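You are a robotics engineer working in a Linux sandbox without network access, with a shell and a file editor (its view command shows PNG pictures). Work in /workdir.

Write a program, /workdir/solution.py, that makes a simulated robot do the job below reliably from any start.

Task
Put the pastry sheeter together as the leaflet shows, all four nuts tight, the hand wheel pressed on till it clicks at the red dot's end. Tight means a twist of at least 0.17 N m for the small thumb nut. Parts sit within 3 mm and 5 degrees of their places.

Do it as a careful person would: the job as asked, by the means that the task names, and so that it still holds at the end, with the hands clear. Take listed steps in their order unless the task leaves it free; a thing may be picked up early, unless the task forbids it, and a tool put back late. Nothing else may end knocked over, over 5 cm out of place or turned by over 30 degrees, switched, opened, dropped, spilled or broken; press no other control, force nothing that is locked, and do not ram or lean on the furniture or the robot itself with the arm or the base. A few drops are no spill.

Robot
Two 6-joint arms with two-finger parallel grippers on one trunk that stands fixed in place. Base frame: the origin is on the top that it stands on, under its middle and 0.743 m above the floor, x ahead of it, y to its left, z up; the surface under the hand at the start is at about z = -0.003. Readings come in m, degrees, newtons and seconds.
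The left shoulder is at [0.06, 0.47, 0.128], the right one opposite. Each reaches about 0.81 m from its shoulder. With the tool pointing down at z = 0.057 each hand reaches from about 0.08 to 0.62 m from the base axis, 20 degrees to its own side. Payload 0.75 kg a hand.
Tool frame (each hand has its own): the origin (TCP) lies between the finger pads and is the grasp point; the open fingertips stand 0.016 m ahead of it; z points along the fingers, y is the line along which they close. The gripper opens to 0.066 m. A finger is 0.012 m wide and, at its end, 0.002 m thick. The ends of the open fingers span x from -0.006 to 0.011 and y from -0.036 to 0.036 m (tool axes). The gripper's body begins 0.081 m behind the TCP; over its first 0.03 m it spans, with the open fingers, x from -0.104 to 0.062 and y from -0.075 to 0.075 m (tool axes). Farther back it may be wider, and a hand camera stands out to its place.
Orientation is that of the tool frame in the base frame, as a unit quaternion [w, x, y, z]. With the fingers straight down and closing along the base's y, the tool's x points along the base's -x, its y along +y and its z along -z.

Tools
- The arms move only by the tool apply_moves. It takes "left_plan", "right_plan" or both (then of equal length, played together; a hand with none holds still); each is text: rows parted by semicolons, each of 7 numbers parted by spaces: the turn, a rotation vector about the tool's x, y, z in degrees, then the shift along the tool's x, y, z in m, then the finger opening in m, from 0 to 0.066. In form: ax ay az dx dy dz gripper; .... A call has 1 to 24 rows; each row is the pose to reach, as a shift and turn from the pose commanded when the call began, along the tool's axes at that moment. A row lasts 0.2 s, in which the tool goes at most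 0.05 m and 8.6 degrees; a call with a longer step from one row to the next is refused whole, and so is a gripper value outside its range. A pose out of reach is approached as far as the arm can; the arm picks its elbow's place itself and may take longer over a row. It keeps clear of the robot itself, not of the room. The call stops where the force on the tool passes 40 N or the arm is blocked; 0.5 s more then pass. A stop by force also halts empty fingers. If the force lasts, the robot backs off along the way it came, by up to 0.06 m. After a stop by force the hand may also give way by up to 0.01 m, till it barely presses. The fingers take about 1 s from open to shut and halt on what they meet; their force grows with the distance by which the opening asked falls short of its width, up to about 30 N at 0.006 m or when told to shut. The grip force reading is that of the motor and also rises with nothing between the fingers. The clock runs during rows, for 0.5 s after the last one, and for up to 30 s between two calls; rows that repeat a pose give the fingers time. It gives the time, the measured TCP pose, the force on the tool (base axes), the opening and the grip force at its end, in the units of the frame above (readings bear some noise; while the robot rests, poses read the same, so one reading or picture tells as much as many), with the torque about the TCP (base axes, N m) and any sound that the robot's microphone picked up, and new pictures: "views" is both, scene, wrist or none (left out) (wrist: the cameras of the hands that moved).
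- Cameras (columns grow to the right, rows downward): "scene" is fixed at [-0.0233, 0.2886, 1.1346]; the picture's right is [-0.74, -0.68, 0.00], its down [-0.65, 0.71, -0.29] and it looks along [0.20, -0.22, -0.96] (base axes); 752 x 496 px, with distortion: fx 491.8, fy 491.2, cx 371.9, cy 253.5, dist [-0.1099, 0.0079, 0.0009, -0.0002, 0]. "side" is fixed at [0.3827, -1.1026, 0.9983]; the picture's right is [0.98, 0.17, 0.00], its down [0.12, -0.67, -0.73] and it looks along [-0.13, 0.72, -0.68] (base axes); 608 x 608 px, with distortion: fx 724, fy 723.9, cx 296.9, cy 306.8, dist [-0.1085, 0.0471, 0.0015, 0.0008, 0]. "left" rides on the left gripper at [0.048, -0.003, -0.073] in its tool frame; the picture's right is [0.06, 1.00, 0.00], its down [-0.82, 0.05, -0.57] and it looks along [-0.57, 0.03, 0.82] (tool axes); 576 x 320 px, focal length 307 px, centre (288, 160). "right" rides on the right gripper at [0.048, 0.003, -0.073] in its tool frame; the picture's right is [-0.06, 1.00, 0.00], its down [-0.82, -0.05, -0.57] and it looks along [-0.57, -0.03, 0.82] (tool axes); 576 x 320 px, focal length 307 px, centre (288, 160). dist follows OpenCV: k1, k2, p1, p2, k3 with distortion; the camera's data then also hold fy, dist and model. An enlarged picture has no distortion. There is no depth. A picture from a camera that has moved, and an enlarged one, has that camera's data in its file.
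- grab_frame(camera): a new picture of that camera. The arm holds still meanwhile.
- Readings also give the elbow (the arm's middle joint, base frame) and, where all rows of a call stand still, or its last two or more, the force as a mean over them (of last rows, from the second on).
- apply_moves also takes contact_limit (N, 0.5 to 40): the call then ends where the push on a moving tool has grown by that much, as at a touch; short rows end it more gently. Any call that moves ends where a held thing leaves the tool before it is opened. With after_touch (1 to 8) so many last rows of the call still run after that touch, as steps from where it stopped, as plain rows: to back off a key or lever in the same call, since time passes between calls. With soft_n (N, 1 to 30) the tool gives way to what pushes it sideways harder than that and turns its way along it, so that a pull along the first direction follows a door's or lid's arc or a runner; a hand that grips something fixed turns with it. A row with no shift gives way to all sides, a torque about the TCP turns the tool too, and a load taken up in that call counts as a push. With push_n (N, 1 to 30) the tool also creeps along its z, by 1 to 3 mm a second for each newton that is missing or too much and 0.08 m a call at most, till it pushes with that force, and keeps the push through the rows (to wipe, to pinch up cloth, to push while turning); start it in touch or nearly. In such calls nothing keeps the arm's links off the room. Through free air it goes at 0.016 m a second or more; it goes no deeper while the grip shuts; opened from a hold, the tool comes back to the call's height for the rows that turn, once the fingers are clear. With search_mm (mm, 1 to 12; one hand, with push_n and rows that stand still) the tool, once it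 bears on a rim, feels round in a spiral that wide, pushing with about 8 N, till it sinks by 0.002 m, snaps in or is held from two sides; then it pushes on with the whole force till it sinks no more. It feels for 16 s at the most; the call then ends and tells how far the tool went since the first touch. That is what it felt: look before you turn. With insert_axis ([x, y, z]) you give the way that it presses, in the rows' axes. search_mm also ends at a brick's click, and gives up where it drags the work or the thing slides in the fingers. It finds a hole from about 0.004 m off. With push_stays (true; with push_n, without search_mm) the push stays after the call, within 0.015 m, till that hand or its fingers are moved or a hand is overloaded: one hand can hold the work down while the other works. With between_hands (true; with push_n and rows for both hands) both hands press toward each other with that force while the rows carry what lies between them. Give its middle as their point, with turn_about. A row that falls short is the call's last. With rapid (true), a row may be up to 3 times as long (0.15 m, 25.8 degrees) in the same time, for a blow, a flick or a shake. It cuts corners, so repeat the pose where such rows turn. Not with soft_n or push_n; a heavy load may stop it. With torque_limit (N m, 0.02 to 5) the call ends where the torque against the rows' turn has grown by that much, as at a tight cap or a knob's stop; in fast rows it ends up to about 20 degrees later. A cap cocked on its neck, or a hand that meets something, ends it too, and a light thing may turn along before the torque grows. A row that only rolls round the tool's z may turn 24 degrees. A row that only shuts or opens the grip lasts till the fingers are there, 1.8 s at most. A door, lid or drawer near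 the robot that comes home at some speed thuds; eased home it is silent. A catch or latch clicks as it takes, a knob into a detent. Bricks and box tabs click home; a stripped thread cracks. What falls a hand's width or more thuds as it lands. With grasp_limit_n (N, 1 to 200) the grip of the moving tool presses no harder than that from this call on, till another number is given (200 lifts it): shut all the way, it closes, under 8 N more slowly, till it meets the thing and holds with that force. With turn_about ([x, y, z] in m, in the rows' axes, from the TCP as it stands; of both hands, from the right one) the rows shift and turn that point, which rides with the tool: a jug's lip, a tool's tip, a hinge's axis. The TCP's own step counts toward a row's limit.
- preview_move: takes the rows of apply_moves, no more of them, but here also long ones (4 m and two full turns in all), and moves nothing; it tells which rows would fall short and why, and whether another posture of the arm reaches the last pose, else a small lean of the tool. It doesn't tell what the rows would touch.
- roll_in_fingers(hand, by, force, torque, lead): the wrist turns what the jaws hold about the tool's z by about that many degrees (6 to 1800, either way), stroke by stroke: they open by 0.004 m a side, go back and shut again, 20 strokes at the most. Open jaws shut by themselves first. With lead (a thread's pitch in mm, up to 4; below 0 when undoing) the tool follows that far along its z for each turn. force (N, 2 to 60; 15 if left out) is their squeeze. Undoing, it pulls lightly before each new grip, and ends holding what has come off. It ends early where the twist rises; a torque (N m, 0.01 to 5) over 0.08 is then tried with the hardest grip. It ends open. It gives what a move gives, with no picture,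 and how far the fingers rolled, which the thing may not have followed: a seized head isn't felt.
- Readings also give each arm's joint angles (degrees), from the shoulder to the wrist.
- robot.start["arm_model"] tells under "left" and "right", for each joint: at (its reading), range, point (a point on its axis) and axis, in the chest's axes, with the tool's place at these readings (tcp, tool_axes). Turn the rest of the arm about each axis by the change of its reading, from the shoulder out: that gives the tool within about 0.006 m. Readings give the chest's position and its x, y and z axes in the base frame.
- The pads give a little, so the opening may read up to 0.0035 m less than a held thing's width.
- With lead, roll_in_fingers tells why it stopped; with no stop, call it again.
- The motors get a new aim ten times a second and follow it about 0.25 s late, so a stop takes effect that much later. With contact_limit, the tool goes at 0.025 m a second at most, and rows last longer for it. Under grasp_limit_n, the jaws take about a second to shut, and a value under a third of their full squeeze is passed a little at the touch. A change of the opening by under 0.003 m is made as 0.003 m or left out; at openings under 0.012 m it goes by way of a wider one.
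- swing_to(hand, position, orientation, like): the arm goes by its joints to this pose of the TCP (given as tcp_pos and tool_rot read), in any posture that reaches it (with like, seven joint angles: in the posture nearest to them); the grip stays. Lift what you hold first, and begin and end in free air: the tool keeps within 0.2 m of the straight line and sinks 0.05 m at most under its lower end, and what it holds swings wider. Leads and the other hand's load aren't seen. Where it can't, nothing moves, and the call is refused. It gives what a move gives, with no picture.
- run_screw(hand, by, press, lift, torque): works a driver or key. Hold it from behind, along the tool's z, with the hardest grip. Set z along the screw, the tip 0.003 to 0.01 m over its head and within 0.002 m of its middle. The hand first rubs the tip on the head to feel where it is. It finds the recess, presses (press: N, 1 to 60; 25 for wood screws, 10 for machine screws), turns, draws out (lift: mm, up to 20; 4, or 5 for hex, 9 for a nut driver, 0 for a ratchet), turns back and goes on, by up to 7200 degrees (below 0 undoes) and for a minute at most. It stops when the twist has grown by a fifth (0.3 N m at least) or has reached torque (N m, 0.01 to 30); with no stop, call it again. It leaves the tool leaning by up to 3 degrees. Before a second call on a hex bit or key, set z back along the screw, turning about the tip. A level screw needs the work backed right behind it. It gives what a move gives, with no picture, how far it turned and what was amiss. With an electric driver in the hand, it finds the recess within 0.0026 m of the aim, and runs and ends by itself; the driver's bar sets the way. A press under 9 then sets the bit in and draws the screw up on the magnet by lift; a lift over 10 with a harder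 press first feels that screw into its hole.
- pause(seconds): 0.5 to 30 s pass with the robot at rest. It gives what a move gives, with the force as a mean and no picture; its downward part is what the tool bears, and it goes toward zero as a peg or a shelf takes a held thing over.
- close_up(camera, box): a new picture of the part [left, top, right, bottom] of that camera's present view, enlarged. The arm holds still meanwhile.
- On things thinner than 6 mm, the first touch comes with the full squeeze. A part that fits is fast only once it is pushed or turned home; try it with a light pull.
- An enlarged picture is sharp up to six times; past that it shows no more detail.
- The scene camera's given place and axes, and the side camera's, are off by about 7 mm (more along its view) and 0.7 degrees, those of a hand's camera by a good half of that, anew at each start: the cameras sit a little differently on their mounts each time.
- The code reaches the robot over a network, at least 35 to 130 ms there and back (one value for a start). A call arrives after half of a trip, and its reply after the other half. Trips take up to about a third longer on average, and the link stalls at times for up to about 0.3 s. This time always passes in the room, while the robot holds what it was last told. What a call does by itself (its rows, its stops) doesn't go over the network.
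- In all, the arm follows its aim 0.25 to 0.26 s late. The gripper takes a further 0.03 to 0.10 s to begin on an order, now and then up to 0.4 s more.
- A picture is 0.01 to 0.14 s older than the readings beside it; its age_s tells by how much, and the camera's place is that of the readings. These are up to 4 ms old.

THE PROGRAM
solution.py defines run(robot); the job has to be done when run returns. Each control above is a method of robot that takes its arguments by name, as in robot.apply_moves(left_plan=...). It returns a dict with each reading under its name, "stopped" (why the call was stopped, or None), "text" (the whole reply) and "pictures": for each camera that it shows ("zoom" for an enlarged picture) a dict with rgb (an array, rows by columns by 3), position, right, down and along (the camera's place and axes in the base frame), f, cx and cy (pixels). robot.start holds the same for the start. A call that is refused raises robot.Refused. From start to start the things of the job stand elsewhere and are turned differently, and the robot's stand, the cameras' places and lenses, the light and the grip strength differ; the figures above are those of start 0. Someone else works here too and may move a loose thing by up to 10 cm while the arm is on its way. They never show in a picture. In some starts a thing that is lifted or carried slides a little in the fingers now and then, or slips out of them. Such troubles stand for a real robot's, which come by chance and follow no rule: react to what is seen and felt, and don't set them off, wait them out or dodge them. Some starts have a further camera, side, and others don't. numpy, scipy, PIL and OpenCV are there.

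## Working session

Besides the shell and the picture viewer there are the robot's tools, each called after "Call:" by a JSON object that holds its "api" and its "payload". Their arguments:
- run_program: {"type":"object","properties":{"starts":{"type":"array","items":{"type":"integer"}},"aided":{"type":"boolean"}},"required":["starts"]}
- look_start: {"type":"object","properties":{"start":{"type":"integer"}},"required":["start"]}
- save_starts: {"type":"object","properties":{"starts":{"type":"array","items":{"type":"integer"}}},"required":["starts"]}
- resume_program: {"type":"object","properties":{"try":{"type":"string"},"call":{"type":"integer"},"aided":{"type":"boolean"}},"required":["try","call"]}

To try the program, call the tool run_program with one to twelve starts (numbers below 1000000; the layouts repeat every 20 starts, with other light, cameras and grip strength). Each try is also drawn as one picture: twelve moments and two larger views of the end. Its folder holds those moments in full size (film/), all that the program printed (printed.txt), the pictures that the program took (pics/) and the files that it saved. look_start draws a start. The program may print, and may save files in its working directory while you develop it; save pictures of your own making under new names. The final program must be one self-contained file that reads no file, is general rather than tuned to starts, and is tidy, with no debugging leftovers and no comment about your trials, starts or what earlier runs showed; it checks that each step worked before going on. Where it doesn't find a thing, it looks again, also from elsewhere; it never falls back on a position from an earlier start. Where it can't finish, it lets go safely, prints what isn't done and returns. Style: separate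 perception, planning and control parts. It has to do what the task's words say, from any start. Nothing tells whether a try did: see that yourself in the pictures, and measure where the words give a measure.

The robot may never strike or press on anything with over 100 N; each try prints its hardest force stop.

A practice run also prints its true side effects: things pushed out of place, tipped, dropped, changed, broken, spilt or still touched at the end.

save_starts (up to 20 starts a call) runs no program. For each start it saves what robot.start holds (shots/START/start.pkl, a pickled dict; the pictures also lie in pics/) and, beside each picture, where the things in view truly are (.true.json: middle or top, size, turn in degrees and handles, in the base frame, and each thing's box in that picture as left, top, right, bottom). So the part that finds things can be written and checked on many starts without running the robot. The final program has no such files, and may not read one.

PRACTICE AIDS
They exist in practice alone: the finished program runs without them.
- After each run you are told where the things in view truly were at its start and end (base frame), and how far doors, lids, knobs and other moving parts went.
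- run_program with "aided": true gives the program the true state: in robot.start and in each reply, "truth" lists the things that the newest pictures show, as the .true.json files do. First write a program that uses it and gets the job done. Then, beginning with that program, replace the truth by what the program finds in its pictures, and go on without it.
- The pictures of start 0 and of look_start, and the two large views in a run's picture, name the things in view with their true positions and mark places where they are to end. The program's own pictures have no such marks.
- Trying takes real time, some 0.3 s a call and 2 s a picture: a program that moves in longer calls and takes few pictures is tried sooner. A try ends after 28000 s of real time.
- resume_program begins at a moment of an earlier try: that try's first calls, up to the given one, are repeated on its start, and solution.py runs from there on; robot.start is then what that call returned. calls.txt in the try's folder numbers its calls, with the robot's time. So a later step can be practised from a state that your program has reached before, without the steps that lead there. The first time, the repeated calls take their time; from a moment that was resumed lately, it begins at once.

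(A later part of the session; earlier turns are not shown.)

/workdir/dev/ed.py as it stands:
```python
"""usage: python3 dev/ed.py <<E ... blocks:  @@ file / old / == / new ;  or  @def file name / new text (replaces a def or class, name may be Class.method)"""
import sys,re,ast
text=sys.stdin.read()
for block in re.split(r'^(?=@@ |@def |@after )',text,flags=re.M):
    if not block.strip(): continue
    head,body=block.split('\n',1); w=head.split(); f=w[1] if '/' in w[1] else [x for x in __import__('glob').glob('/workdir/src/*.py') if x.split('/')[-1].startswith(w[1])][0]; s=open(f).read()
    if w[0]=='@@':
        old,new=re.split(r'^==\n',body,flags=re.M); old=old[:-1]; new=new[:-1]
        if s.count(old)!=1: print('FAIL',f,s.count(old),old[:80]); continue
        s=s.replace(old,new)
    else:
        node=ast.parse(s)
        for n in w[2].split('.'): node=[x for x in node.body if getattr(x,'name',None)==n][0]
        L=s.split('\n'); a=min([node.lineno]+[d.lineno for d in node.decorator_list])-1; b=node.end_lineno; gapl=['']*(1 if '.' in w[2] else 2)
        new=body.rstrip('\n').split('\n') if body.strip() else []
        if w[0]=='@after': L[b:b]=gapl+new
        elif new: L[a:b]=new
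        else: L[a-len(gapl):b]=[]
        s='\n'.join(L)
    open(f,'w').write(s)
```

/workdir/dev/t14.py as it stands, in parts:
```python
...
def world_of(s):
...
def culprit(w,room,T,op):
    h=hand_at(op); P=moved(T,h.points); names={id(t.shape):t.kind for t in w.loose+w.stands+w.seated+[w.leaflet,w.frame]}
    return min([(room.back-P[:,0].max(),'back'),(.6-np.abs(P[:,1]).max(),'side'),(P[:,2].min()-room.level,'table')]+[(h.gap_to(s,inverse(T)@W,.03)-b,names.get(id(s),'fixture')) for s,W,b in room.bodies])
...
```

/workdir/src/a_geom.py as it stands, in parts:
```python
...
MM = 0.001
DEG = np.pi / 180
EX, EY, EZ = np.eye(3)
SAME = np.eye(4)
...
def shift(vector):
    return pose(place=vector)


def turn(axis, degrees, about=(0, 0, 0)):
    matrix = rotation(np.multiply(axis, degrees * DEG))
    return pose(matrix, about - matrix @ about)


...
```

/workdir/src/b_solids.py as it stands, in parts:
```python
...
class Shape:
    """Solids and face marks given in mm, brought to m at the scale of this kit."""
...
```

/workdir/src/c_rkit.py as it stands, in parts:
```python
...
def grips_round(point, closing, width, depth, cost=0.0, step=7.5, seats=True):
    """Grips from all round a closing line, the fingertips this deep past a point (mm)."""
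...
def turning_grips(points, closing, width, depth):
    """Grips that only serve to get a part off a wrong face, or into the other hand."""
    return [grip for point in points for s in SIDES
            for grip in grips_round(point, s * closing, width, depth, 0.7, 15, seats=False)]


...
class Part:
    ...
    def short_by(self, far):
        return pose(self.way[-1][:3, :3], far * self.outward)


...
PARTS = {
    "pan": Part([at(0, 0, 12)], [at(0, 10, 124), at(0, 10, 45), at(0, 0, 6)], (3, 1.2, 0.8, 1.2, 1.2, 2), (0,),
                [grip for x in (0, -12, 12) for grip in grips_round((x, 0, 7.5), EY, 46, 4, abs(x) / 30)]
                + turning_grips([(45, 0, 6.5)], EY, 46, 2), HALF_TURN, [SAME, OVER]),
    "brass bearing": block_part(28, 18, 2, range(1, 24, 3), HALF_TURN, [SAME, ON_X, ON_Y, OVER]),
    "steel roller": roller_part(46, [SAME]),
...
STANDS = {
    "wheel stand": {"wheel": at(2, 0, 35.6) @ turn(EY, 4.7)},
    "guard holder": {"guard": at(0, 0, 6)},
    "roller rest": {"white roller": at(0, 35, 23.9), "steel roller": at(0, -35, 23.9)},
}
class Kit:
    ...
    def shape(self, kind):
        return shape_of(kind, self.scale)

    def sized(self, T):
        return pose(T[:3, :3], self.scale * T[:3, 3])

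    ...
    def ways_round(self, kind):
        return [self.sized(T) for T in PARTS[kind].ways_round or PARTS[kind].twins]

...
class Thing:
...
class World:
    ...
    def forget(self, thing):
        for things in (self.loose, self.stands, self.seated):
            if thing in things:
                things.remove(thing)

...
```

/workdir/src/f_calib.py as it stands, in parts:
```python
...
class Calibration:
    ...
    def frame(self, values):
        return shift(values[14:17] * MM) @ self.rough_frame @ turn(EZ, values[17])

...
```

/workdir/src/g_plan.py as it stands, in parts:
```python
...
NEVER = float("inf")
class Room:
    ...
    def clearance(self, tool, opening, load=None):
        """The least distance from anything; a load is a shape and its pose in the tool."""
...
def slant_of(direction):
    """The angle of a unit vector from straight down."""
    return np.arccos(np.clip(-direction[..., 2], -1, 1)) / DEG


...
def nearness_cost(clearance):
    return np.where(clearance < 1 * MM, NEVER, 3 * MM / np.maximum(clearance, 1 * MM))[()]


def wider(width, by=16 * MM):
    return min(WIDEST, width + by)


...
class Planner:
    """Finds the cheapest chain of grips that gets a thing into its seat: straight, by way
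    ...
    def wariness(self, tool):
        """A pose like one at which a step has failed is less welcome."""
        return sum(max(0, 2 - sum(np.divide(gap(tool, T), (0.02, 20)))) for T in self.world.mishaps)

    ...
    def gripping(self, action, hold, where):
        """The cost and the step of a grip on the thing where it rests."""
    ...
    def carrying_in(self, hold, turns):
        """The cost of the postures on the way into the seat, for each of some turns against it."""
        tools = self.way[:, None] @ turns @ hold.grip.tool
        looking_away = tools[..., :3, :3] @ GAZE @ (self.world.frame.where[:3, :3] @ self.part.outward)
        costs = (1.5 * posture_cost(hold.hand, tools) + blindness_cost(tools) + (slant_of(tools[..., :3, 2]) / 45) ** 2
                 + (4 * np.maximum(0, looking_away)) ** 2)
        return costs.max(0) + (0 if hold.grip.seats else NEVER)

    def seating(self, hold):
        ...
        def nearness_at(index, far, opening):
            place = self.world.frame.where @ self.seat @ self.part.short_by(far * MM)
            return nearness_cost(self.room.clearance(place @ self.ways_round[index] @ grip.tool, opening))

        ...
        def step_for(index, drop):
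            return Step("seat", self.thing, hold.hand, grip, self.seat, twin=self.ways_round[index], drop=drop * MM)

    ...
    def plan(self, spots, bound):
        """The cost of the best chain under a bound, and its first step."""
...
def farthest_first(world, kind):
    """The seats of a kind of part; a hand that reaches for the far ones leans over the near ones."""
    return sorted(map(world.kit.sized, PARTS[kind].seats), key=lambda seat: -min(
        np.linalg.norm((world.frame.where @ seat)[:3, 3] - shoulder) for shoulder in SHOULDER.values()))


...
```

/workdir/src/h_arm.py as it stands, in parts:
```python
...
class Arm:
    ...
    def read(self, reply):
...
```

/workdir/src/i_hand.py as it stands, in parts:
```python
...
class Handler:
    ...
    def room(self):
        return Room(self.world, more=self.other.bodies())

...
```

```bash
cd /workdir; cat src/k_job.py dev/z_debug.py dev/x_go.py dev/t14.py
```

```text
# =============================================================================
# The job
# =============================================================================

MOST_STRIKING_FIRST = ("white roller", "board", "pan", "guard", "wheel", "blue block", "nut", "brass bearing",
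                       "black bearing", "bar", "steel roller")


def parking_pose(hand):
    return shift((0.22, -0.47 * MIRROR[hand], 0.25)) @ turn(EY, 180)


class Job:
    def __init__(self, robot):
        self.robot, self.world = robot, World()
        self.arms = {hand: Arm(robot, hand) for hand in HANDS}
        self.eyes = Eyes(robot, self.world, self.arms)
        self.handlers = {hand: Handler(arm, self.arms[OTHER[hand]], self.eyes) for hand, arm in self.arms.items()}

    def park(self, arm, room=None):
        if gap(arm.tool, parking_pose(arm.hand))[0] > 0.05:
            arm.travel(room or Room(self.world, more=self.arms[OTHER[arm.hand]].bodies()), parking_pose(arm.hand))

    def calibrate(self):
        """Looks at the frame from several postures of each arm."""
        world, eyes = self.world, self.eyes
        for arm in self.arms.values():
            wide = eyes.hand_picture(arm)
            tips = [moved(arm.tool, corners[corners[:, 2] > 0]) for corners in fingertips(round(arm.width / MM)).corners]
            arm.mount = true_mount([eyes.close_to(arm, wide, tip, 50) for tip in tips], arm.mount, arm.width)
        for hand in sorted(HANDS, key=lambda hand: MIRROR[hand] * self.arms[hand].tool[1, 3]):
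            self.arms[hand].swing(parking_pose(hand))
        overview = eyes.find_frame()
        calibration = Calibration(world.kit, world.frame.where, overview)
        room = Room(world, margin=0.025)
        room.level += 0.08
        target = moved(world.frame.where, world.frame.shape.middle)
        for arm in self.arms.values():
            postures = [joints_for(arm.hand, T) for distance in (0.32, 0.24)
                        for T in viewpoints(room, arm.hand, arm.mount, target, [distance])]
            for joints in spread_out(postures, 7):
                arm.travel(room, forward(arm.hand, joints))
                calibration.add(arm, eyes.whole(arm.hand, SAME))
            self.park(arm, room)
        calibration.finish(world, self.arms)
        for name in eyes.corrections:
            eyes.true_up(name, eyes.overview(name))

    def get_ready(self):
        self.calibrate()
        search, leaflet = self.overview(), self.world.leaflet
        if leaflet:
            leaflet.where, leaflet.doubt = search.grounded(self.eyes.corrections["scene"] @ leaflet.where, SAME), 6.0
            self.world.back = leaflet.where[0, 3] + 0.19
        for kind in filter(self.world.missing, MOST_STRIKING_FIRST):
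            self.take_stock(search, kind, False, [])
        self.look_for(MOST_STRIKING_FIRST)

    def aloft(self):
        """The room for a hand that keeps above whatever may lie on the table."""
        room = Room(self.world, margin=0.005)
        room.level += 0.06
        return room

    def use(self, hand):
        for other in self.arms.values():
            if other.hand != hand:
                self.park(other)
        return self.arms[hand]

    def look_at(self, point, distances, count=2):
        """Brings a hand's camera to bear on a point, from another side each time."""
        room = self.aloft()
        options = [(posture_cost(hand, T), hand, T) for hand, arm in self.arms.items()
                   for T in itertools.islice(viewpoints(room, hand, arm.mount, point, distances), 25)]
        used = []
        for _ in range(count if options else 0):
            _, hand, tool = min(options, key=lambda option: option[0] + sum(
                np.divide(gap(self.arms[option[1]].tool, option[2]), (1, 200)))
                + sum(max(0, 3 - gap(T, option[2])[1] / 20) for T in used))
            used.append(tool)
            with contextlib.suppress(Setback):
                self.use(hand).travel(room, tool)
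                yield self.arms[hand]

    def inspect(self, things):
        """Takes a closer look at what was seen from afar; gives what is truly there."""
        distances = 0.2 + 0.6 * things[0].shape.radius + np.array([0, 0.06])
        arms = self.look_at(np.mean([thing.middle for thing in things], 0), distances)
        return self.eyes.identify(arms, things) if things[1:] else self.eyes.recognise(arms, things[0])

    def overview(self, name="scene"):
        for arm in self.arms.values():
            self.park(arm)
        return self.eyes.overview(name)

    def take_stock(self, search, kind, any_face, tried):
        """Finds the parts of this kind that are not accounted for."""
        world = self.world
        for shape, where, _ in world.bodies():
            search.rule_out(shape, where)
        for things in itertools.islice(self.eyes.candidates(search, kind, any_face, tried), world.missing(kind) + 2):
            for thing in self.inspect(things):
                world.add(thing)
            if not world.missing(kind):
                return

    def searches(self, kinds):
        """Views of the table in which lost parts may be, the likeliest first."""
        world = self.world
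        search = self.overview()
        search.rule_out(world.frame.shape, world.frame.where)
        if world.leaflet:
            search.rule_out(world.leaflet.shape, world.leaflet.where)
        for thing in [thing for thing in world.loose + world.stands if self.eyes.is_gone(search, thing)]:
            world.forget(thing)
        yield search
        last = [np.r_[world.last_seen[kind][:2], world.level] for kind in kinds if kind in world.last_seen]
        for point in last:
            for arm in self.look_at(point, (0.26, 0.32)):
                yield self.eyes.survey(arm, point)
        if "side" in self.eyes.corrections:
            yield self.overview("side")
        grid = [np.array((x, y, world.level)) for x in (0.02, 0.28, 0.52) for y in (-0.46, -0.23, 0, 0.23, 0.46)
                if x > 0.1 or abs(y) < 0.3]
        for point in sorted(grid, key=lambda point: sum(2 * np.linalg.norm(point - place) for place in last)
                            - search.share_hidden(point)):
            for arm in self.look_at(point, (0.28, 0.34), 1):
                yield self.eyes.survey(arm, point)

    def look_for(self, kinds):
        """Searches till these kinds are all there; whatever else is missing is noted on the way."""
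        searches, tried = self.searches(kinds), {kind: [] for kind in PARTS}
        while any(map(self.world.missing, kinds)) and (search := next(searches, None)):
            for kind in filter(self.world.missing, MOST_STRIKING_FIRST):
                self.take_stock(search, kind, True, tried[kind])

    def find_frame_again(self):
        world, eyes, frame = self.world, self.eyes, self.world.frame
        search = self.overview()
        lie = pose(frame.where[:3, :3], (0, 0, frame.where[2, 3] - world.level))
        for guess in search.find(world.assembly(), spun([turn(EZ, -60) @ lie], 3, 120))[:2]:
            frame.where, world.frame_is_sure = levelled(guess.where, frame.where), False
            for arm in self.look_at(frame.middle, (0.3, 0.36)):
                picture = eyes.hand_picture(arm)
                fit = eyes.sight_frame(arm, [picture], frame.where, 2.5 if world.frame_is_sure else 6)
                if fit.score > 0.3:
                    frame.where, world.frame_is_sure = levelled(fit.where, frame.where), True
            if world.frame_is_sure:
                return
        raise Setback("the frame is nowhere to be seen")

    def holder(self):
        return next((handler for handler in self.handlers.values() if handler.arm.held), None)

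    def plan(self, kind, seat):
        world = self.world
        if not world.frame_is_sure:
            self.find_frame_again()
        if holder := self.holder():
            thing, hold = holder.arm.held, holder.hold()
            return next_step(world, [(thing, hold)], seat) or parking_step(world, thing, hold)
        self.look_for([kind])
        return next_step(world, [(thing, thing.where) for thing in world.loose if thing.kind == kind], seat)

    def carry_out(self, step):
        handler, partner = self.handlers[step.hand], self.handlers[OTHER[step.hand]]
        if step.action == "take over":
            self.use(partner.hand)
            partner.offer(step)
        else:
            self.use(step.hand)
        {"pick up": handler.pick_up, "set down": handler.set_down, "take over": handler.take_over,
         "seat": handler.seat}[step.action](step)

    def get_clear(self):
        for handler in self.handlers.values():
            with contextlib.suppress(Setback):
                handler.get_clear()

    def recover(self, step, setback):
        """Takes note of a step that has failed, and gets the hands clear."""
        world = self.world
        if step:
            world.mishaps.append(step.tool(world))
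            world.last_seen[step.thing.kind] = self.arms[step.hand].tool[:3, 3]
        if isinstance(setback, Knock):
            world.frame_is_sure = False
        self.get_clear()

    def press(self, thing, point, newtons, hold_down=False):
        """Presses a part toward its seat with the hand that stands better for it."""
        frame, inward, room = self.world.frame.where, -PARTS[thing.kind].outward, Room(self.world)
        hand = min(HANDS, key=lambda hand: pressing_pose(room, hand, moved(frame, [point]), frame[:3, :3] @ inward)[0])
        arm, tops = self.use(hand), [other.top for other in self.world.seated if other.kind in ("bar", "board")]
        arm.clicks = 0
        with contextlib.suppress(Setback):
            if hold_down:
                self.handlers[OTHER[hand]].press([top for top in tops if top[0] < 0.01], -EZ, 15, 0)
        with contextlib.suppress(Setback):
            self.handlers[hand].press([point], inward, newtons, 0.01)
        thing.fast = arm.clicks > 0
        self.get_clear()

    def click_on(self, wheel):
        """Presses the wheel till it clicks; if it does not, the frame may have slid, and is held down."""
        for attempt in range(4):
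            if wheel.fast:
                return
            if attempt:
                self.find_frame_again()
            self.press(wheel, moved(wheel.where, 5.7 * MM * EX), 30 + 2 * attempt, hold_down=attempt > 0)

    def fit(self, kind, seat):
        """Takes a part to its seat step by step, planning anew after each; gives the part."""
        world, fruitless = self.world, 0
        world.mishaps.clear()
        for _ in range(30):
            step = None
            try:
                step = self.plan(kind, seat)
                if step:
                    self.carry_out(step)
            except Setback as setback:
                self.recover(step, setback)
                continue
            if step and step.action == "seat":
                return step.thing
            if step is None:
                fruitless += 1
                if fruitless > 2:
                    break
                world.loose = [thing for thing in world.loose if thing.kind != kind]
        raise Setback(f"no {kind} could be brought to its place")

    def assemble(self):
        self.get_ready()
        for kind in PARTS:
            for seat in farthest_first(self.world, kind):
                thing = self.fit(kind, seat)
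                if kind == "wheel":
                    self.click_on(thing)

    def wind_up(self):
        """Puts down what is still held, and takes the hands away."""
        self.get_clear()
        with contextlib.suppress(Setback):
            if (holder := self.holder()) and (step := parking_step(self.world, holder.arm.held, holder.hold())):
                self.carry_out(step)
        for arm in self.arms.values():
            with contextlib.suppress(Setback):
                self.park(arm)

    def shortcomings(self):
        seated = self.world.seated
        left = {kind: len(part.seats) - sum(thing.kind == kind for thing in seated) for kind, part in PARTS.items()}
        return ([f"{count} x {kind} not fitted" for kind, count in left.items() if count]
                + [f"a {thing.kind} is not fast" for thing in seated if thing.kind in ("nut", "wheel") and not thing.fast])


def run(robot):
    job = Job(robot)
    try:
        job.assemble()
    except (Setback, robot.Refused) as trouble:
        print(f"Stopped early: {trouble}.")
    job.wind_up()
    undone = job.shortcomings()
    print(f"Not done: {'; '.join(undone)}." if undone else "The sheeter is put together.")


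# ---------------------------------------------------------------- debug harness
import pickle, time, os, traceback, base64, zlib
np.set_printoptions(precision=2, suppress=True, linewidth=200)
class D: keys=set(); f=None; calls=0; n=0; t=0; truth=None; pics=True; depth=0; raw=True
def show(T):
    s=to_step(T); return np.r_[s[:3]/DEG, s[3:]/MM]
def log(*a):
    if D.f is None: D.f=open('log.txt','w')
    print(f'[{D.calls} {D.t:.0f}s]',*a,file=D.f,flush=True)
class Spy:
    def __init__(s,robot): s.r=robot; s.start=robot.start; s.Refused=robot.Refused; D.truth=robot.start.get('truth')
    def __getattr__(s,n):
        def call(**k):
            try: r=getattr(s.r,n)(**k)
            except s.r.Refused as e: log('REFUSED',n,e); raise
            D.calls+=1; D.t=r.get('time_s',D.t)
            if r.get('truth'): D.truth=r['truth']
            extra=[l for l in r['text'].split('\n') if l.strip() and not l.startswith(('time_s','left_','right_','chest','truth')) and 'joints allow' not in l]
            if n not in ('grab_frame','close_up') and (extra or r['stopped']): log('   >',n,' | '.join(extra)[:400])
            return r
        return call
def overlay(pic, groups, screens=(), up=2):
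    im = cv2.resize(pic.rgb, None, fx=up, fy=up, interpolation=cv2.INTER_CUBIC)
    for members, where in groups:
        p,t,rim = visible_edges(pic, members, where, screens)
        px,n = drawn(pic, where, p, t)
        for a,b,r in zip(px,n,rim):
            d=b[::-1]*(1,-1)*0.8
            cv2.line(im, tuple(((a*up-0.5-d)*16).astype(int)), tuple(((a*up-0.5+d)*16).astype(int)), (255,0,255) if r else (0,255,255), 1, cv2.LINE_AA, 4)
    return im
def save(name,im): cv2.imwrite(name+'.jpg',im[...,::-1],[cv2.IMWRITE_JPEG_QUALITY,85])
_shape_of,_hand_shape,_fingertips=shape_of,hand_shape,fingertips
def _tag(fn,name):
    def g(*a):
        s=fn(*a); s.tag=(name,tuple(x if isinstance(x,(str,int)) else float(x) for x in a)); return s
    return g
shape_of,hand_shape,fingertips=_tag(_shape_of,'shape_of'),_tag(_hand_shape,'hand_shape'),_tag(_fingertips,'fingertips')
def pic_data(p):
    key=zlib.crc32(p.rgb); new=key not in D.keys; D.keys.add(key)
    c=p.camera; return dict(key=key,png=new and cv2.imencode('.jpg',p.rgb,[cv2.IMWRITE_JPEG_QUALITY,96,cv2.IMWRITE_JPEG_SAMPLING_FACTOR,cv2.IMWRITE_JPEG_SAMPLING_FACTOR_444])[1].tobytes(),f=p.f,cx=p.centre[0],cy=p.centre[1],right=c[:3,0],down=c[:3,1],along=c[:3,2],position=c[:3,3])
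finger_shape=_tag(finger_shape,'finger_shape')
_locate=locate
def locate(pictures,members,prior,covariance,screens=(),*a,**k):
    fit=_locate(pictures,members,prior,covariance,screens,*a,**k); D.n+=1
    tag=lambda s:getattr(s,'tag',None)
    log(f'   fit#{D.n} {tag(members[0][0])[1][0]} s={fit.score:.2f}/{fit.closure:.2f} n={fit.count} st={fit.strain:.1f}',show(inverse(prior)@fit.where))
    with open('fits.pkl','ab') as f:
        pickle.dump(dict(n=D.n,pics=[pic_data(p) for p in pictures],members=[(tag(s),T) for s,T in members],prior=prior,cov=covariance,screens=[(tag(s),T,g) for s,T,g in screens if tag(s)],where=fit.where,score=fit.score,truth=D.truth),f)
    return fit
def trace(cls,name,fmt):
    fn=getattr(cls,name)
    def g(*a,**k):
        r=fn(*a,**k); log(fmt(r,*a,**k)); return r
    setattr(cls,name,g)
trace(Job,'inspect',lambda r,s,things:f' IDENT {things[0].kind} {(things[0].middle[:2]*1000).round()} '+(f'face {face_of(r[0])} {(r[0].middle[:2]*1000).round()} {vs_truth(s.world,r[0],inverse(s.world.frame.where)@r[0].where)}' if r else 'NO'))
_is_gone=Eyes.is_gone
def is_gone(s,search,t):
    r=_is_gone(s,search,t); r and log(' GONE',t.kind); return r
Eyes.is_gone=is_gone
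def _setback(s,m): Exception.__init__(s,m); log('SETBACK',m)
Setback.__init__=_setback
def lean(T): return angle_between(T[:3,2],-EZ)
TN={'pan':'flour pan','blue block':'blue gap block','steel roller':'steel drive roller','white roller':'white upper roller','bar':'clamp bar','board':'feed board','guard':'finger guard','nut':'small thumb nut','wheel':'hand wheel'}
def vs_truth(world,thing,where):
    """truth minus belief: x y z (mm, frame axes) and yaw"""
    th=D.truth or []; f=[t for t in th if 'frame' in t['name']]; c=[t for t in th if t['name']==TN.get(thing.kind,thing.kind)]
    if not f or not c: return ''
    f=f[0]; W=shift([*f['centre'][:2],f['foot_top_z'][0]+FEET*world.kit.scale])@turn(EZ,f['yaw'])
    m=moved(W@where,thing.shape.middle); t=min(c,key=lambda t:np.linalg.norm(t['centre']-m))
    return 'T'+str(np.r_[W[:3,:3].T@(t['centre']-m)/MM,(t['yaw']-heading((W@where)[:3,0])+45)%90-45].round(1))
trace(Handler,'bring',lambda r,s,goal,*a,**k:f'  z={goal[2,3]/MM:.0f} err {r.round(1)} F {s.arm.force.round(0).astype(int)} slip {show(s.arm.hold@s.arm.grip.tool)[[1,3,5]].round(1)} {vs_truth(s.world,s.arm.held,goal@from_step(r*UNITS)@s.twin)}')
trace(Handler,'post_watch',lambda r,s,*a:f' WATCH from {(s.watch.wide.camera[:3,3]/MM).round(0)}')
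for n in ('pick_up','take_over'): trace(Handler,n,lambda r,s,c:f' PICKED {c.thing.kind} w={s.arm.width/MM:.1f}/{c.grip.width/MM:.1f} off {show(s.arm.hold@c.grip.tool).round(1)}')
trace(Handler,'seat',lambda r,s,c:f' SEATED {c.thing.kind} {show(inverse(c.where@c.twin)@c.thing.where).round(1)} s={D.score:.2f} fast={int(c.thing.fast)} {vs_truth(s.world,c.thing,c.where)}')
_examine=Handler.examine
def examine(s,*a): D.score=_examine(s,*a); return D.score
Handler.examine=examine
trace(Arm,'press',lambda r,s,d,n,f:f' PRESSED {s.hand} {-s.force@d:.0f}N clicks {s.clicks} F {s.force.round(0)}')
trace(Handler,'nut_height',lambda r,s,*a:f'  nut at {r:.1f} F {s.arm.force.round(0)}')
trace(Handler,'twist',lambda r,s,n,span,tq:f'   twist {span} {tq} {r}')
_next_step=next_step
def next_step(world,*a,**k):
    t=time.process_time(); c=_next_step(world,*a,**k)
    log('PLAN',c and f'{c.action}: {c.thing.kind} {c.hand} lean {lean((world.frame.where@c.where@c.twin if c.action=="seat" else c.where)@c.grip.tool):.0f} drop {c.drop/MM:.0f} span {c.span:.0f} at {c.where[:3,3]}','%.1fs'%(time.process_time()-t)); return c
def world_state(w):
    th=lambda t:t and (t.kind,t.shape.tag,t.where,t.doubt,t.proof,t.fast)
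    return dict(level=w.level,scale=w.kit.scale,frame=th(w.frame),leaflet=th(w.leaflet),**{n:[th(t) for t in getattr(w,n)] for n in ('loose','stands','seated')})
def world_from(s,w):
    th=lambda t:t and Thing(t[0],shape_of(*t[1][1]),*t[2:])
    w.level=s['level']; w.kit=Kit(s['scale']); w.frame=th(s['frame']); w.leaflet=th(s['leaflet'])
    for n in ('loose','stands','seated'): setattr(w,n,[th(t) for t in s[n]])
    return w
ARM_KEYS='offsets flex mount aim aim_known opening'.split()
def checkpoint(job,label):
    st=dict(world=world_state(job.world),corr=job.eyes.corrections,arms={h:({k:getattr(a,k) for k in ARM_KEYS},a.lag.__dict__) for h,a in job.arms.items()})
    job.robot.apply_moves(left_plan=f'0 0 0 0 0 0 {job.arms["left"].opening}',views='both') if False else job.robot.pause(seconds=0.5)
    with open('states.pkl','ab') as f: pickle.dump((D.calls,label,st),f)
    log('CHECKPOINT',D.calls,label)
def restore(robot,blob):
    calls,label,st=pickle.loads(zlib.decompress(base64.b64decode(blob)))
    fake=dict(rgb=np.zeros((8,8,3)),f=1,cx=0,cy=0,right=EX,down=EY,along=EZ,position=EX)
    robot.start=dict(robot.start,pictures={k:fake for k in ('left','right',*st['corr'])})
    job=Job(robot); world_from(st['world'],job.world); job.eyes.corrections=st['corr']; D.calls=calls
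    for h,(a,l) in st['arms'].items(): job.arms[h].__dict__.update(a); job.arms[h].lag.__dict__.update(l)
    return job
def true_frame(th):
    f=[t for t in th if 'frame' in t['name']][0]
    nom={'sheeter frame':499,'flour pan':207,'steel drive roller':288.3,'white upper roller':268.3,'feed board':226.1,'finger guard':195.2}
    k=sum(sum(t['size']) for t in th if t['name'] in nom)/sum(nom[t['name']] for t in th if t['name'] in nom)*1000
    return shift([*f['centre'][:2],f['foot_top_z'][0]])@turn(EZ,f['yaw']),k
_run,_ready,_fit,_Job=run,Job.get_ready,Job.fit,Job
def ready(job):
    if not BLOB: _ready(job); checkpoint(job,'survey')
    D.skip=len(job.world.seated)
def fit(job,kind,seat):
    D.skip-=1
    if D.skip>=0: return job.world.seated[-1]
    t=_fit(job,kind,seat); checkpoint(job,f'{len(job.world.seated)} {kind}'); return t
Job.get_ready,Job.fit=ready,fit
def run(robot):
    global Job
    robot=Spy(robot)
    try:
        job=restore(robot,BLOB) if BLOB else _Job(robot)
        Job=lambda r:job
        _run(robot); log('END',job.shortcomings()); final_truth(job)
    except Exception: log('CRASH',traceback.format_exc())
def final_truth(job):
    w=job.world; out={}
    for name in job.eyes.corrections:
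        p=job.eyes.whole(name); px=p.pixels(moved(w.frame.where,w.frame.shape.points))
        save('end_'+name,job.eyes.enlarged(name,p,px.min(0)-22,px.max(0)+22).rgb)
    pickle.dump((world_state(w),D.truth),open('end.pkl','wb'))
exec(open('/workdir/dev/lib.py').read())
def world_of(s):
    th=truth(s); tp,k=true_poses(th); w=World(); w.kit=Kit(k)
    for kind,T in tp:
        t=Thing(kind,w.kit.shape(kind),T,2.)
        if kind=='frame': w.frame=t; w.level=T[2,3]; t.where=shift(FEET*EZ)@T
        else: w.add(t)
    size,T=pickle.load(open('/workdir/dev/leaflets.pkl','rb'))[s]; w.leaflet=Thing('leaflet',shape_of('leaflet',size),T,6.); w.back=max(w.back,T[0,3]+.19)
    for t in list(w.loose):
        if t.kind=='guard': w.add(Thing('guard holder',w.kit.shape('guard holder'),t.where@inverse(w.kit.sized(STANDS['guard holder']['guard'])),2.))
    return w
def culprit(w,room,T,op):
    h=hand_at(op); P=moved(T,h.points); names={id(t.shape):t.kind for t in w.loose+w.stands+w.seated+[w.leaflet,w.frame]}
    return min([(room.back-P[:,0].max(),'back'),(.6-np.abs(P[:,1]).max(),'side'),(P[:,2].min()-room.level,'table')]+[(h.gap_to(s,inverse(T)@W,.03)-b,names.get(id(s),'fixture')) for s,W,b in room.bodies])
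def why(w,t,seat):
    p=Planner(w,t,seat,t.where); pk=[];st=[]
    for h in p.holds:
        for T in t.where@p.twins@h.grip.tool:
            if posture_cost(h.hand,T)<NEVER: pk.append((*min(culprit(w,p.room,X,wider(h.grip.width,.007)) for X in (T,backed_off(h.hand,T,.03))),h.hand[0],round(slant_of(T[:3,2]))))
        for tw in p.ways_round[p.carrying_in(h,p.ways_round)<NEVER][:3]:
            X=[*(p.way@tw@h.grip.tool),w.frame.where@seat@p.part.short_by(p.part.drops[-1]*MM)@tw@h.grip.tool]
            st.append((*min(culprit(w,p.room,T,wider(h.grip.width,.006)) for T in X),h.hand[0],round(slant_of(X[0][:3,2]))))
    f=lambda L:' '.join(f'{a*1e3:.0f}{b[:5]}-{c}{d}' for a,b,c,d in sorted(L)[::-1][:4])
    print('   ',t.kind,(t.middle[:2]*1e3).round(),'PICK',len(pk),f(pk),'| SEAT',((w.frame.where@seat)[:2,3]*1e3).round(),round(heading(w.frame.where[:3,0])),len(st),f(st))
def chain(w,th,seat):
    starts=[(t,t.where) for t in th]; out=''; t0=time.time(); c=None
    for _ in range(9):
        c=next_step(w,starts,seat)
        if c is None: out+='NONE'; why(w,th[0],seat); break
        T=w.frame.where@seat@c.twin if c.action=='seat' else c.where
        out+={'pick up':c.hand[0].upper(),'set down':'_','take over':'H','seat':'>'}[c.action]+'%.0f'%slant_of((T@c.grip.tool)[:3,2])+(f'/{c.span}' if c.span and c.span<145 else '')
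        if c.action=='seat': break
        c.thing.where=c.where; starts=[(c.thing,c.where if c.action=='set down' else Hold(c.hand,c.grip))]
    return out+(f'({time.time()-t0:.0f}s)' if time.time()-t0>4 else ''),c.thing if c else th[0]
for a in sys.argv[1:]:
    s=int(a.rstrip('f')); w=world_of(s); out=[]
    w.loose.append(Thing('wheel',w.kit.shape('wheel'),shift((.2,-.33,w.level))@turn(EZ,47*s)@w.kit.sized(STANDS['wheel stand']['wheel'])))
    for kind,part in PARTS.items():
        for i,seat in enumerate(farthest_first(w,kind)):
            th=[t for t in w.loose if t.kind==kind]
            if not th: continue
            x=th[0]; T0=x.where
            if 'f' in a:
                for j,f in enumerate(part.faces[:4] if i==0 else []):
                    if j or kind in ('guard','wheel'): x.where=shift((*T0[:2,3],w.level))@turn(EZ,heading(T0[:3,0]))@w.kit.lie(kind,f); out.append(f'{kind[:3]}{j}:'+chain(w,[x],seat)[0])
            else:
                o,x=chain(w,th,seat); out.append(kind[:3]+':'+o)
            if kind=='nut' and i<3 and 'NONE' not in out[-1]: w.loose.append(replace(x,where=T0))
            w.loose.remove(x); x.where=seat; w.seated.append(x)
    print(s,' '.join(o for o in out if 'f' in a or re.search(r'NONE|H|\(|/|[4-7]\d',o)),flush=True)
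import resource; print(resource.getrusage(0).ru_maxrss//1024,'MB')
```

```bash
cd /workdir; sed -n 1,162p src/c_parts.py; grep -n "def fixtures" -A16 src/c_qarm.py
```

```text
# The kit in mm. The frame's x runs to the red dot's end and its z up; every part
# is drawn the way round that it sits in the frame.

SIDES = (-1, 1)
FEET = 2 * MM


def frame_solids():
    solids = [box((-105, 105), (-80, 80), (0, 12), "green", 3, 4)]
    for end in SIDES:
        post, pocket = (end * 79, end * 91), (end * 72.1, end * 79)
        solids += [box(post, (-12.5, 12.5), (12, 28), "green"),
                   box(pocket, (-35.7, -24.5), (70, 74), "green")]
        for s in SIDES:
            flank = [(12.5, 12), (39, 12), (39, 110.2), (14.5, 110.2), (12.5, 107.2)]
            lip = [(3.3, 74), (5.6, 74), (5.6, 109.4), (4.6, 109.4), (3.3, 105.4)]
            solids += [prism(post, [(s * y, z) for y, z in flank], "green"),
                       prism(pocket, [(s * y - 30.1, z) for y, z in lip], "green", 0.1),
                       cylinder((end * 85, s * 26, 110.2), (end * 85, s * 26, 127), 2.9, "steel", taper=1),
                       cylinder((end * 45, s * 49, 12), (end * 45, s * 49, 26.1), 3.95, "steel", taper=2)]
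    return solids + [cylinder((88, -60, 11), (88, -60, 12.6), 7.1, "red", 0.05)], []


def block_solids(height, notch_above, notch_below, colour):
    xs, low, high = (-9.5, 9.5), 5.3 * notch_below, height - 5.3 * notch_above
    slope = [(2.5, low), (7.05, 0), (7.05, height), (2.5, high)]
    flank = [(7.05, 0), (11.1, 0), (12.1, 1), (12.1, height - 1), (11.1, height), (7.05, height)]
    lip = [(9.5, 0), (7.8, 0), (6.5, 2.1), (6.5, height - 2.1), (7.8, height), (9.5, height)]
    solids = [box(xs, (-2.5, 2.5), (low, high), colour, 0.2, 1.3)]
    for s in SIDES:
        solids += [prism(xs, [(s * y, z) for y, z in outline], colour, 0.2, 1.3) for outline in (slope, flank)]
        solids += [polyhedron([(u * x, s * y, z) for x, z in lip for y in (12.1, 17.05)], colour, 0.2, 1.3)
                   for u in SIDES]
    return solids, []


def pan_solids():
    solids = [box((-74, 74), (-23, 23), (0, 2), "steel", 0.9, 3)]
    for s in SIDES:
        solids += [box((-74, 74), (s * 21, s * 23), (2, 13), "steel", 0.8, 3),
                   box((s * 72, s * 74), (-21, 21), (2, 13), "steel", 0.8, 3)]
    for solid in solids:
        in_round_corner = (np.abs(solid.edges[:, :2]) > (70, 19)).all(1)
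        solid.edges = solid.edges[~in_round_corner]
    return solids, []


def roller_solids(drive_end, colour):
    solids = [cylinder((-60, 0, 0), (60, 0, 0), 18.1, colour, 0.8, 3)]
    for s, end in ((-1, 98), (1, drive_end)):
        solids += [cylinder((s * 60, 0, 0), (s * 74.4, 0, 0), 8, "steel", taper=2.4),
                   cylinder((s * 74.4, 0, 0), (s * end, 0, 0), 5, "steel", taper=1.2)]
    return solids, []


def board_solids():
    legs = [box((s * 36, s * 54), (-21.2, 21.2), (0, 40.6), "wood", 0.5) for s in SIDES]
    return [box((-60, 60), (-28, 28), (40.6, 50.1), "wood", 1.5, 3)] + legs, []


def guard_solids():
    return [box((-78, 78), (-2, 2), (0, 35.2), "red", 0.4)], []


def bar_solids():
    holes = [circle((0, s * 26, 5 + 5 * face), face * EZ, 3.72) for s in SIDES for face in SIDES]
    return [box((-9, 9), (-39, 39), (0, 10), "steel", 0.6, 1.5)], holes


def nut_solids():
    return ([cylinder((0, 0, 4), (0, 0, 16), 11.3, "brass", 0.8, 1.5),
             cylinder((0, 0, 0), (0, 0, 4), 7, "brass")],
            [circle((0, 0, 16), EZ, 4.1), circle((0, 0, 0), -EZ, 4.1)])


def wheel_solids():
    return ([cylinder((-5.7, 0, 0), (5.7, 0, 0), 30, "red", 0.5),
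             cylinder((-16.4, 0, 0), (-5.7, 0, 0), 11.5, "red"),
             cylinder((5.7, 0, 20.2), (31, 0, 20.2), 6.05, "black", taper=1.5)],
            [circle((-16.4, 0, 0), -EX, 6.9)])


def roller_rest_solids():
    chocks = [box((s * 33.6, s * 44.8), (y + u * 13.4, y + u * 19.6), (4.5, 11.5), "brown", 0.6)
              for s in SIDES for u in SIDES for y in (-35, 35)]
    return [box((-45.2, 45.2), (-59.3, 59.3), (0, 4.5), "brown", 0.8)] + chocks, []


def guard_holder_solids():
    jaws = [box((s * 38, s * 50), (u * 2.4, u * 11.9), (6, 17.6), "brown", 0.6)
            for s in SIDES for u in SIDES]
    return [box((-50, 50), (-11.9, 11.9), (0, 6), "brown", 0.8)] + jaws, []


def wheel_stand_solids():
    jaws = [box((s * 6.6, s * 13.9), (-26, 26), (5.7, 18.8), "brown", 0.8) for s in SIDES]
    return [box((-20, 20), (-35, 35), (0, 5.7), "brown", 0.8)] + jaws, []


def leaflet_solids():
    """The leaflet leans back along x; the lower part of its printed grid serves as marks."""
    up, face = np.array([0.53, 0, 0.848]), np.array([-0.848, 0, 0.53])
    rules = [line(h * up - 209 * EY, h * up + 209 * EY, face) for h in (8, 90)]
    rules += [line(y * EY + 8 * up, y * EY + 90 * up, face) for y in (-209, -84, 42, 126, 209)]
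    rules += [line(y * EY + 90 * up, y * EY + 178 * up, face) for y in (-209, -126, -42, 42, 126, 209)]
    corners = [y * EY + h * up + x * EX for y in (-218, 218) for h, x in ((0, 0), (298, 0), (0, 120))]
    return [polyhedron(corners, "white", 0.01, 8)], rules


SOLIDS = {
    "frame": frame_solids,
    "pan": pan_solids,
    "brass bearing": lambda: block_solids(18, True, False, "brass"),
    "steel roller": lambda: roller_solids(118, "steel"),
    "long end": lambda: ([cylinder((101, 0, 0), (118, 0, 0), 5, "steel", taper=1.2)], []),
    "short end": lambda: ([cylinder((96.5, 0, 0), (98, 0, 0), 5, "steel", taper=1.2)], []),
    "blue block": lambda: block_solids(39, True, True, "blue"),
    "white roller": lambda: roller_solids(98, "white"),
    "black bearing": lambda: block_solids(24.4, False, True, "black"),
    "board": board_solids,
    "guard": guard_solids,
    "bar": bar_solids,
    "nut": nut_solids,
    "wheel": wheel_solids,
    "roller rest": roller_rest_solids,
    "guard holder": guard_holder_solids,
    "wheel stand": wheel_stand_solids,
    "leaflet": leaflet_solids,
}


@functools.lru_cache(maxsize=None)
def shape_of(kind, scale):
    return Shape(*SOLIDS[kind](), scale)


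def finger_solids(opening, spare=0):
    """The two fingers at an opening in mm, the pointed halves first."""
    sections = [((-2.7, 7.3), (0, 1.6), 16), ((-20.5 - spare, 17.2 + spare), (5, 24.4), -34),
                ((-28, 26), (7, 29), -55), ((-28, 33), (7, 30), -73)]
    return [polyhedron([(x, s * (y + opening / 2), z) for xs, ys, z in piece for x in xs for y in ys],
                       "black", 0.01, pitch)
            for piece, pitch in ((sections[:2], 2), (sections[1:], 5)) for s in SIDES]


@functools.lru_cache(maxsize=None)
def hand_shape(opening):
    body = [((-22, 22), (-76, 76), (-92, -73)), ((22, 62), (-11, 11), (-110, -74)),
            ((-118, -40), (-22, 22), (-140, -92)), ((-40, 22), (-40, 40), (-110, -81)),
            ((-40, 36), (-42, 42), (-230, -110))]
    return Shape(finger_solids(opening, 2.8) + [box(*spans, "black", 0.01, 8) for spans in body])


@functools.lru_cache(maxsize=None)
def finger_shape(opening):
    return Shape(finger_solids(opening))


def hand_at(opening):
    return hand_shape(round(opening / MM))


70:def fixtures():
71-    """The camera mast, the feet of the arms and their plates, each with its pose and the berth to give it."""
72-    uprights = [cylinder((0, 0, 0), (0, 0, 30), 56, "black", pitch=8),
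73-                box((-32, 32), (-30, 30), (0, 65), "black", pitch=8),
74-                cylinder((0, 0, 20), (-190, 0, 700), 22, "black", pitch=8),
75-                cylinder((-190, -45, 700), (-190, 45, 700), 45, "black", pitch=20)]
76-    uprights += [cylinder((60, s * 470, 0), (60, s * 470, height), radius, "black", pitch=15)
77-                 for s in SIDES for height, radius in ((30, 105), (165, 74))]
78-    plates = [box((-160, 168), (s * 358, s * 582), (-15, 8), "black", pitch=20) for s in SIDES]
79-    return (Shape(uprights), SAME, 9 * MM), (Shape(plates), SAME, 0.0)
80-
81-
82-def arm_shape(hand, joints, radius=48):
83-    """The upper arm and the forearm, roughly."""
84-    places = [T[:3, 3] / MM for T in link_poses(hand, joints)]
85-    return Shape([cylinder(places[a], places[b] + 40 * unit(places[b] - places[a]), radius, "black", pitch=30)
86-                  for a, b in ((1, 2), (2, 4))])
```

```bash
cd /workdir; python3 dev/ed.py <<'E'
@after c_rkit turning_grips
def corner_grips(point, width, thickness):
    """Turning grips askew across a slab, for a hand that must lean to reach it."""
    return [replace(grip, cost=1.5 + abs(skew) / 10) for skew in (-20, -10, 10, 20)
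            for cos, sin in [(math.cos(skew * DEG), math.sin(skew * DEG))]
            for grip in grips_round(point, (0, cos, sin), width * cos + thickness * abs(sin),
                                    4 + abs(width * abs(sin) - thickness * cos) / 2, step=15, seats=False)
            if grip.tool[2, 2] < -0.6]
@@ c_rkit
                  + turning_grips([(45, -10, 13), (45, 10, 13)], EX, 18, 5),
==
                  + turning_grips([(45, -10, 13), (45, 10, 13)], EX, 18, 5) + corner_grips((0, 0, 45.3), 56, 8),
@@ g_plan
            place = self.world.frame.where @ self.seat @ self.part.short_by(far * MM)
            return nearness_cost(self.room.clearance(place @ self.ways_round[index] @ grip.tool, opening))
==
            tool = self.world.frame.where @ self.seat @ self.part.short_by(far * MM) @ self.ways_round[index] @ grip.tool
            return nearness_cost(self.room.clearance(tool, opening))
@@ g_plan
            cost = nearness_at(index, drop, wider(grip.width, 6 * MM)) + self.wariness(step_for(*option).tool(self.world))
==
            cost = min(nearness_at(index, drop, wider(grip.width, by * MM)) + more for by, more in ((6, 0), (1, 4)))
            cost += self.wariness(step_for(*option).tool(self.world))
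@@ c_qarm
    return (Shape(uprights), SAME, 9 * MM), (Shape(plates), SAME, 0.0)
==
    return (Shape(uprights), SAME, 6 * MM), (Shape(plates), SAME, 0.0)
E
(python3 dev/t14.py 4 10 12 > /tmp/a.txt &  python3 dev/t14.py 14 15 17 > /tmp/b.txt; wait); cat /tmp/a.txt /tmp/b.txt
```

```text
4 whe:R30H59>15(6s)
    nut [ 171. -350.] PICK 269 -5wheel-r0 -5wheel-r8 -7wheel-r0 -9wheel-r0 | SEAT [364.  63.] -93 99 5bar-l0 5bar-l0 5bar-l0 5bar-l8
10 nut:NONE
12 nut:R15>15/135 whe:R63>15
121 MB
    wheel [ 204. -338.] PICK 33 24fixtu-r69 24fixtu-r60 24fixtu-r56 24fixtu-r50 | SEAT [490.   9.] -7 490 -7bar-r30 -7bar-r30 -7bar-r30 -7bar-r30
14 nut:R30>30/95 nut:R0_0L22>23/95(5s) nut:R22>22/95 whe:NONE(5s)
15 nut:R22>22/105 whe:R30H59>15(7s)
    brass bearing [ 474. -163.] PICK 55 8table-r0 8table-r0 8table-r8 8table-r8 | SEAT [409. -29.] -78 26 3frame-r8 3frame-r15 2frame-r8 2frame-r22
17 bra:NONE nut:R23>23/95 nut:R15>15/135
121 MB
```

```bash
cd /workdir; cat > dev/t30.py <<'E'
src=open('/workdir/dev/t14.py').read(); exec(src[:src.index('for a in sys.argv')])
s=int(sys.argv[1]); K=sys.argv[2]; idx=int(sys.argv[3]); w=world_of(s)
w.loose.append(Thing('wheel',w.kit.shape('wheel'),shift((.2,-.33,w.level))@turn(EZ,47*s)@w.kit.sized(STANDS['wheel stand']['wheel'])))
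def go():
  for kind,part in PARTS.items():
    for i,seat in enumerate(farthest_first(w,kind)):
        th=[t for t in w.loose if t.kind==kind]
        if kind.startswith(K) and i==idx: return th,seat
        x=th[0] if th else Thing(kind,w.kit.shape(kind),SAME)
        w.forget(x); x.where=seat; w.seated.append(x)
th,seat=go(); t=th[0]; p=Planner(w,t,seat,t.where); R=[]
for h in p.holds:
    C=p.carrying_in(h,p.ways_round)
    for tw,c in zip(p.ways_round[C<NEVER],C[C<NEVER]):
        if K=='wh' and tw[2,2]<.8: continue
        X=[*(p.way@tw@h.grip.tool),w.frame.where@seat@p.part.short_by(p.part.drops[-1]*MM)@tw@h.grip.tool]
        cs=[culprit(w,p.room,T,wider(h.grip.width,.001)) for T in X]
        R.append((min(cs)[0],' '.join(f'{a*1e3:.0f}{b[:5]}' for a,b in cs),h.hand[0],round(slant_of(X[0][:3,2])),round(c,1)))
for r in sorted(R)[::-1][:8]: print(r[1:])
print(sorted(round(p.seating(h)[0],1) for h in p.holds)[:8])
E
python3 dev/t30.py 17 bra 0 & python3 dev/t30.py 14 wh 0 > /tmp/b.txt; wait; cat /tmp/b.txt
```

```text
('19frame 12frame 10frame 1frame', 'r', 8, np.float64(2.4))
('19frame 13frame 9frame 1frame', 'r', 15, np.float64(0.5))
('18frame 12frame 9frame 0frame', 'r', 8, np.float64(1.8))
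('18frame 11frame 9frame 0frame', 'r', 22, np.float64(1.2))
('18frame 11frame 9frame -0frame', 'r', 15, np.float64(0.4))
('18frame 9frame 9frame -0frame', 'r', 30, np.float64(2.6))
('18frame 9frame 9frame -0frame', 'r', 23, np.float64(0.9))
('12frame 9frame 5frame -0frame', 'r', 67, np.float64(18.0))
[inf, inf, inf, inf, inf, inf, inf, inf]
('24fixtu 24fixtu 18steel', 'l', 0, np.float64(1.8))
('24fixtu 24fixtu 18steel', 'l', 0, np.float64(1.8))
('24fixtu 24fixtu 18steel', 'l', 0, np.float64(1.4))
('24fixtu 24fixtu 18steel', 'l', 0, np.float64(1.4))
('24fixtu 24fixtu 17steel', 'l', 8, np.float64(0.2))
('24fixtu 24fixtu 17steel', 'l', 8, np.float64(0.2))
('24fixtu 24fixtu 17steel', 'l', 8, np.float64(0.1))
('24fixtu 24fixtu 17steel', 'l', 8, np.float64(0.1))
[np.float64(0.4), np.float64(0.4), np.float64(0.5), np.float64(0.5), np.float64(0.7), np.float64(0.7), np.float64(0.7), np.float64(0.7)]
```

```bash
cd /workdir; python3 dev/ed.py <<'E'
@def g_plan nearness_cost
def nearness_cost(clearance):
    """Under a millimetre of room is a last resort."""
    free = np.asarray(clearance) / MM
    return np.where(free < 0.2, NEVER, 3 / np.maximum(free, 1) + 15 * np.maximum(1 - free, 0))[()]
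E
cat >> dev/t30.py <<'E'
import collections; cnt=collections.Counter()
for n in ('gripping','handing_over','seating'):
    def wrap(fn,n=n):
        def g(*a):
            r=fn(*a); cnt[n,a[1] if n=='gripping' else '',r[0]<NEVER]+=1; return r
        return g
    setattr(Planner,n,wrap(getattr(Planner,n)))
for spots,bound in ((0,6.5),(240,NEVER)):
    cnt.clear(); c,st=p.plan(spots,bound); print(len(p.holds),c,st and st.action,dict(cnt))
print(sorted((round(p.gripping('pick up',h,t.where)[0],1),h.hand,round(h.grip.width*1e3),round(p.seating(h)[0],1)) for h in p.holds if p.gripping('pick up',h,t.where)[0]<NEVER)[:8])
E
python3 dev/t30.py 17 bra 0 | tail -4 | sed 's/np.float64//g' & python3 dev/t30.py 14 wh 0 |tail -3 | sed 's/np.float64//g' > /tmp/b.txt; wait; cat /tmp/b.txt
```

```text
[(5.9), inf, inf, inf, inf, inf, inf, inf]
192 6.5 None {('gripping', 'pick up', np.True_): 9, ('seating', '', False): 8, ('seating', '', np.True_): 1}
192 7.342128 pick up {('gripping', 'pick up', np.True_): 10, ('seating', '', False): 9, ('seating', '', np.True_): 1}
[((1.4), 'right', 19, (5.9)), ((1.4), 'right', 19, inf), ((1.4), 'right', 19, inf), ((1.6), 'right', 19, inf), ((1.6), 'right', 19, inf), ((1.8), 'right', 19, inf), ((1.9), 'right', 19, inf), ((2.1), 'right', 19, inf)]
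64 1.6856086 pick up {('gripping', 'pick up', np.True_): 6, ('seating', '', np.True_): 6}
64 1.6856086 pick up {('gripping', 'pick up', np.True_): 6, ('seating', '', np.True_): 6}
[((1.2), 'left', 35, (0.4)), ((1.2), 'left', 35, (0.4)), ((1.2), 'left', 35, (0.5)), ((1.2), 'left', 35, (0.5)), ((1.2), 'left', 35, (0.7)), ((1.2), 'left', 35, (0.7)), ((1.4), 'left', 35, (0.7)), ((1.4), 'left', 35, (0.7))]
```

```bash
cd /workdir; sed -i 's/block_part(28, 18, 2, range(1, 24, 3),/block_part(28, 18, 2, (*range(1, 24, 3), 28, 34, 40, 46),/' src/c_rkit.py
python3 dev/t30.py 17 bra 0 | tail -4 | sed 's/np.float64//g' & python3 dev/t30.py 14 whe 0  | sed 's/np.float64//g' > /tmp/b.txt; wait; cat /tmp/b.txt
```

```text
[(5.8), (5.9), (7.5), inf, inf, inf, inf, inf]
192 6.5 None {('gripping', 'pick up', np.True_): 9, ('seating', '', False): 6, ('seating', '', np.True_): 3}
192 7.342128 pick up {('gripping', 'pick up', np.True_): 10, ('seating', '', False): 7, ('seating', '', np.True_): 3}
[((1.4), 'right', 19, (5.9)), ((1.4), 'right', 19, (7.5)), ((1.4), 'right', 19, inf), ((1.6), 'right', 19, (5.8)), ((1.6), 'right', 19, inf), ((1.8), 'right', 19, inf), ((1.9), 'right', 19, inf), ((2.1), 'right', 19, inf)]
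('-4leafl 6leafl -6nut', 'r', 30, (2.8))
('-4leafl 6leafl -6nut', 'r', 30, (2.8))
('-4leafl 6leafl -6nut', 'r', 30, (2.8))
('-4leafl 6leafl -6nut', 'r', 30, (2.8))
('-4leafl 6leafl -6nut', 'r', 30, (2.8))
('-4leafl 6leafl -6nut', 'r', 30, (2.8))
('-4leafl 6leafl -6nut', 'r', 30, (2.8))
('-4leafl 6leafl -6nut', 'r', 30, (2.8))
[inf, inf, inf, inf, inf, inf, inf, inf]
452 6.5 None {('gripping', 'pick up', np.True_): 1, ('seating', '', False): 1}
452 inf None {('gripping', 'pick up', np.True_): 14, ('seating', '', False): 197, ('gripping', 'pick up', False): 8}
[((1.2), 'right', 12, inf), ((1.2), 'right', 12, inf), ((1.5), 'right', 12, inf), ((1.5), 'right', 12, inf), ((1.9), 'right', 11, inf), ((1.9), 'right', 12, inf), ((2.1), 'right', 12, inf), ((2.1), 'right', 12, inf)]
```

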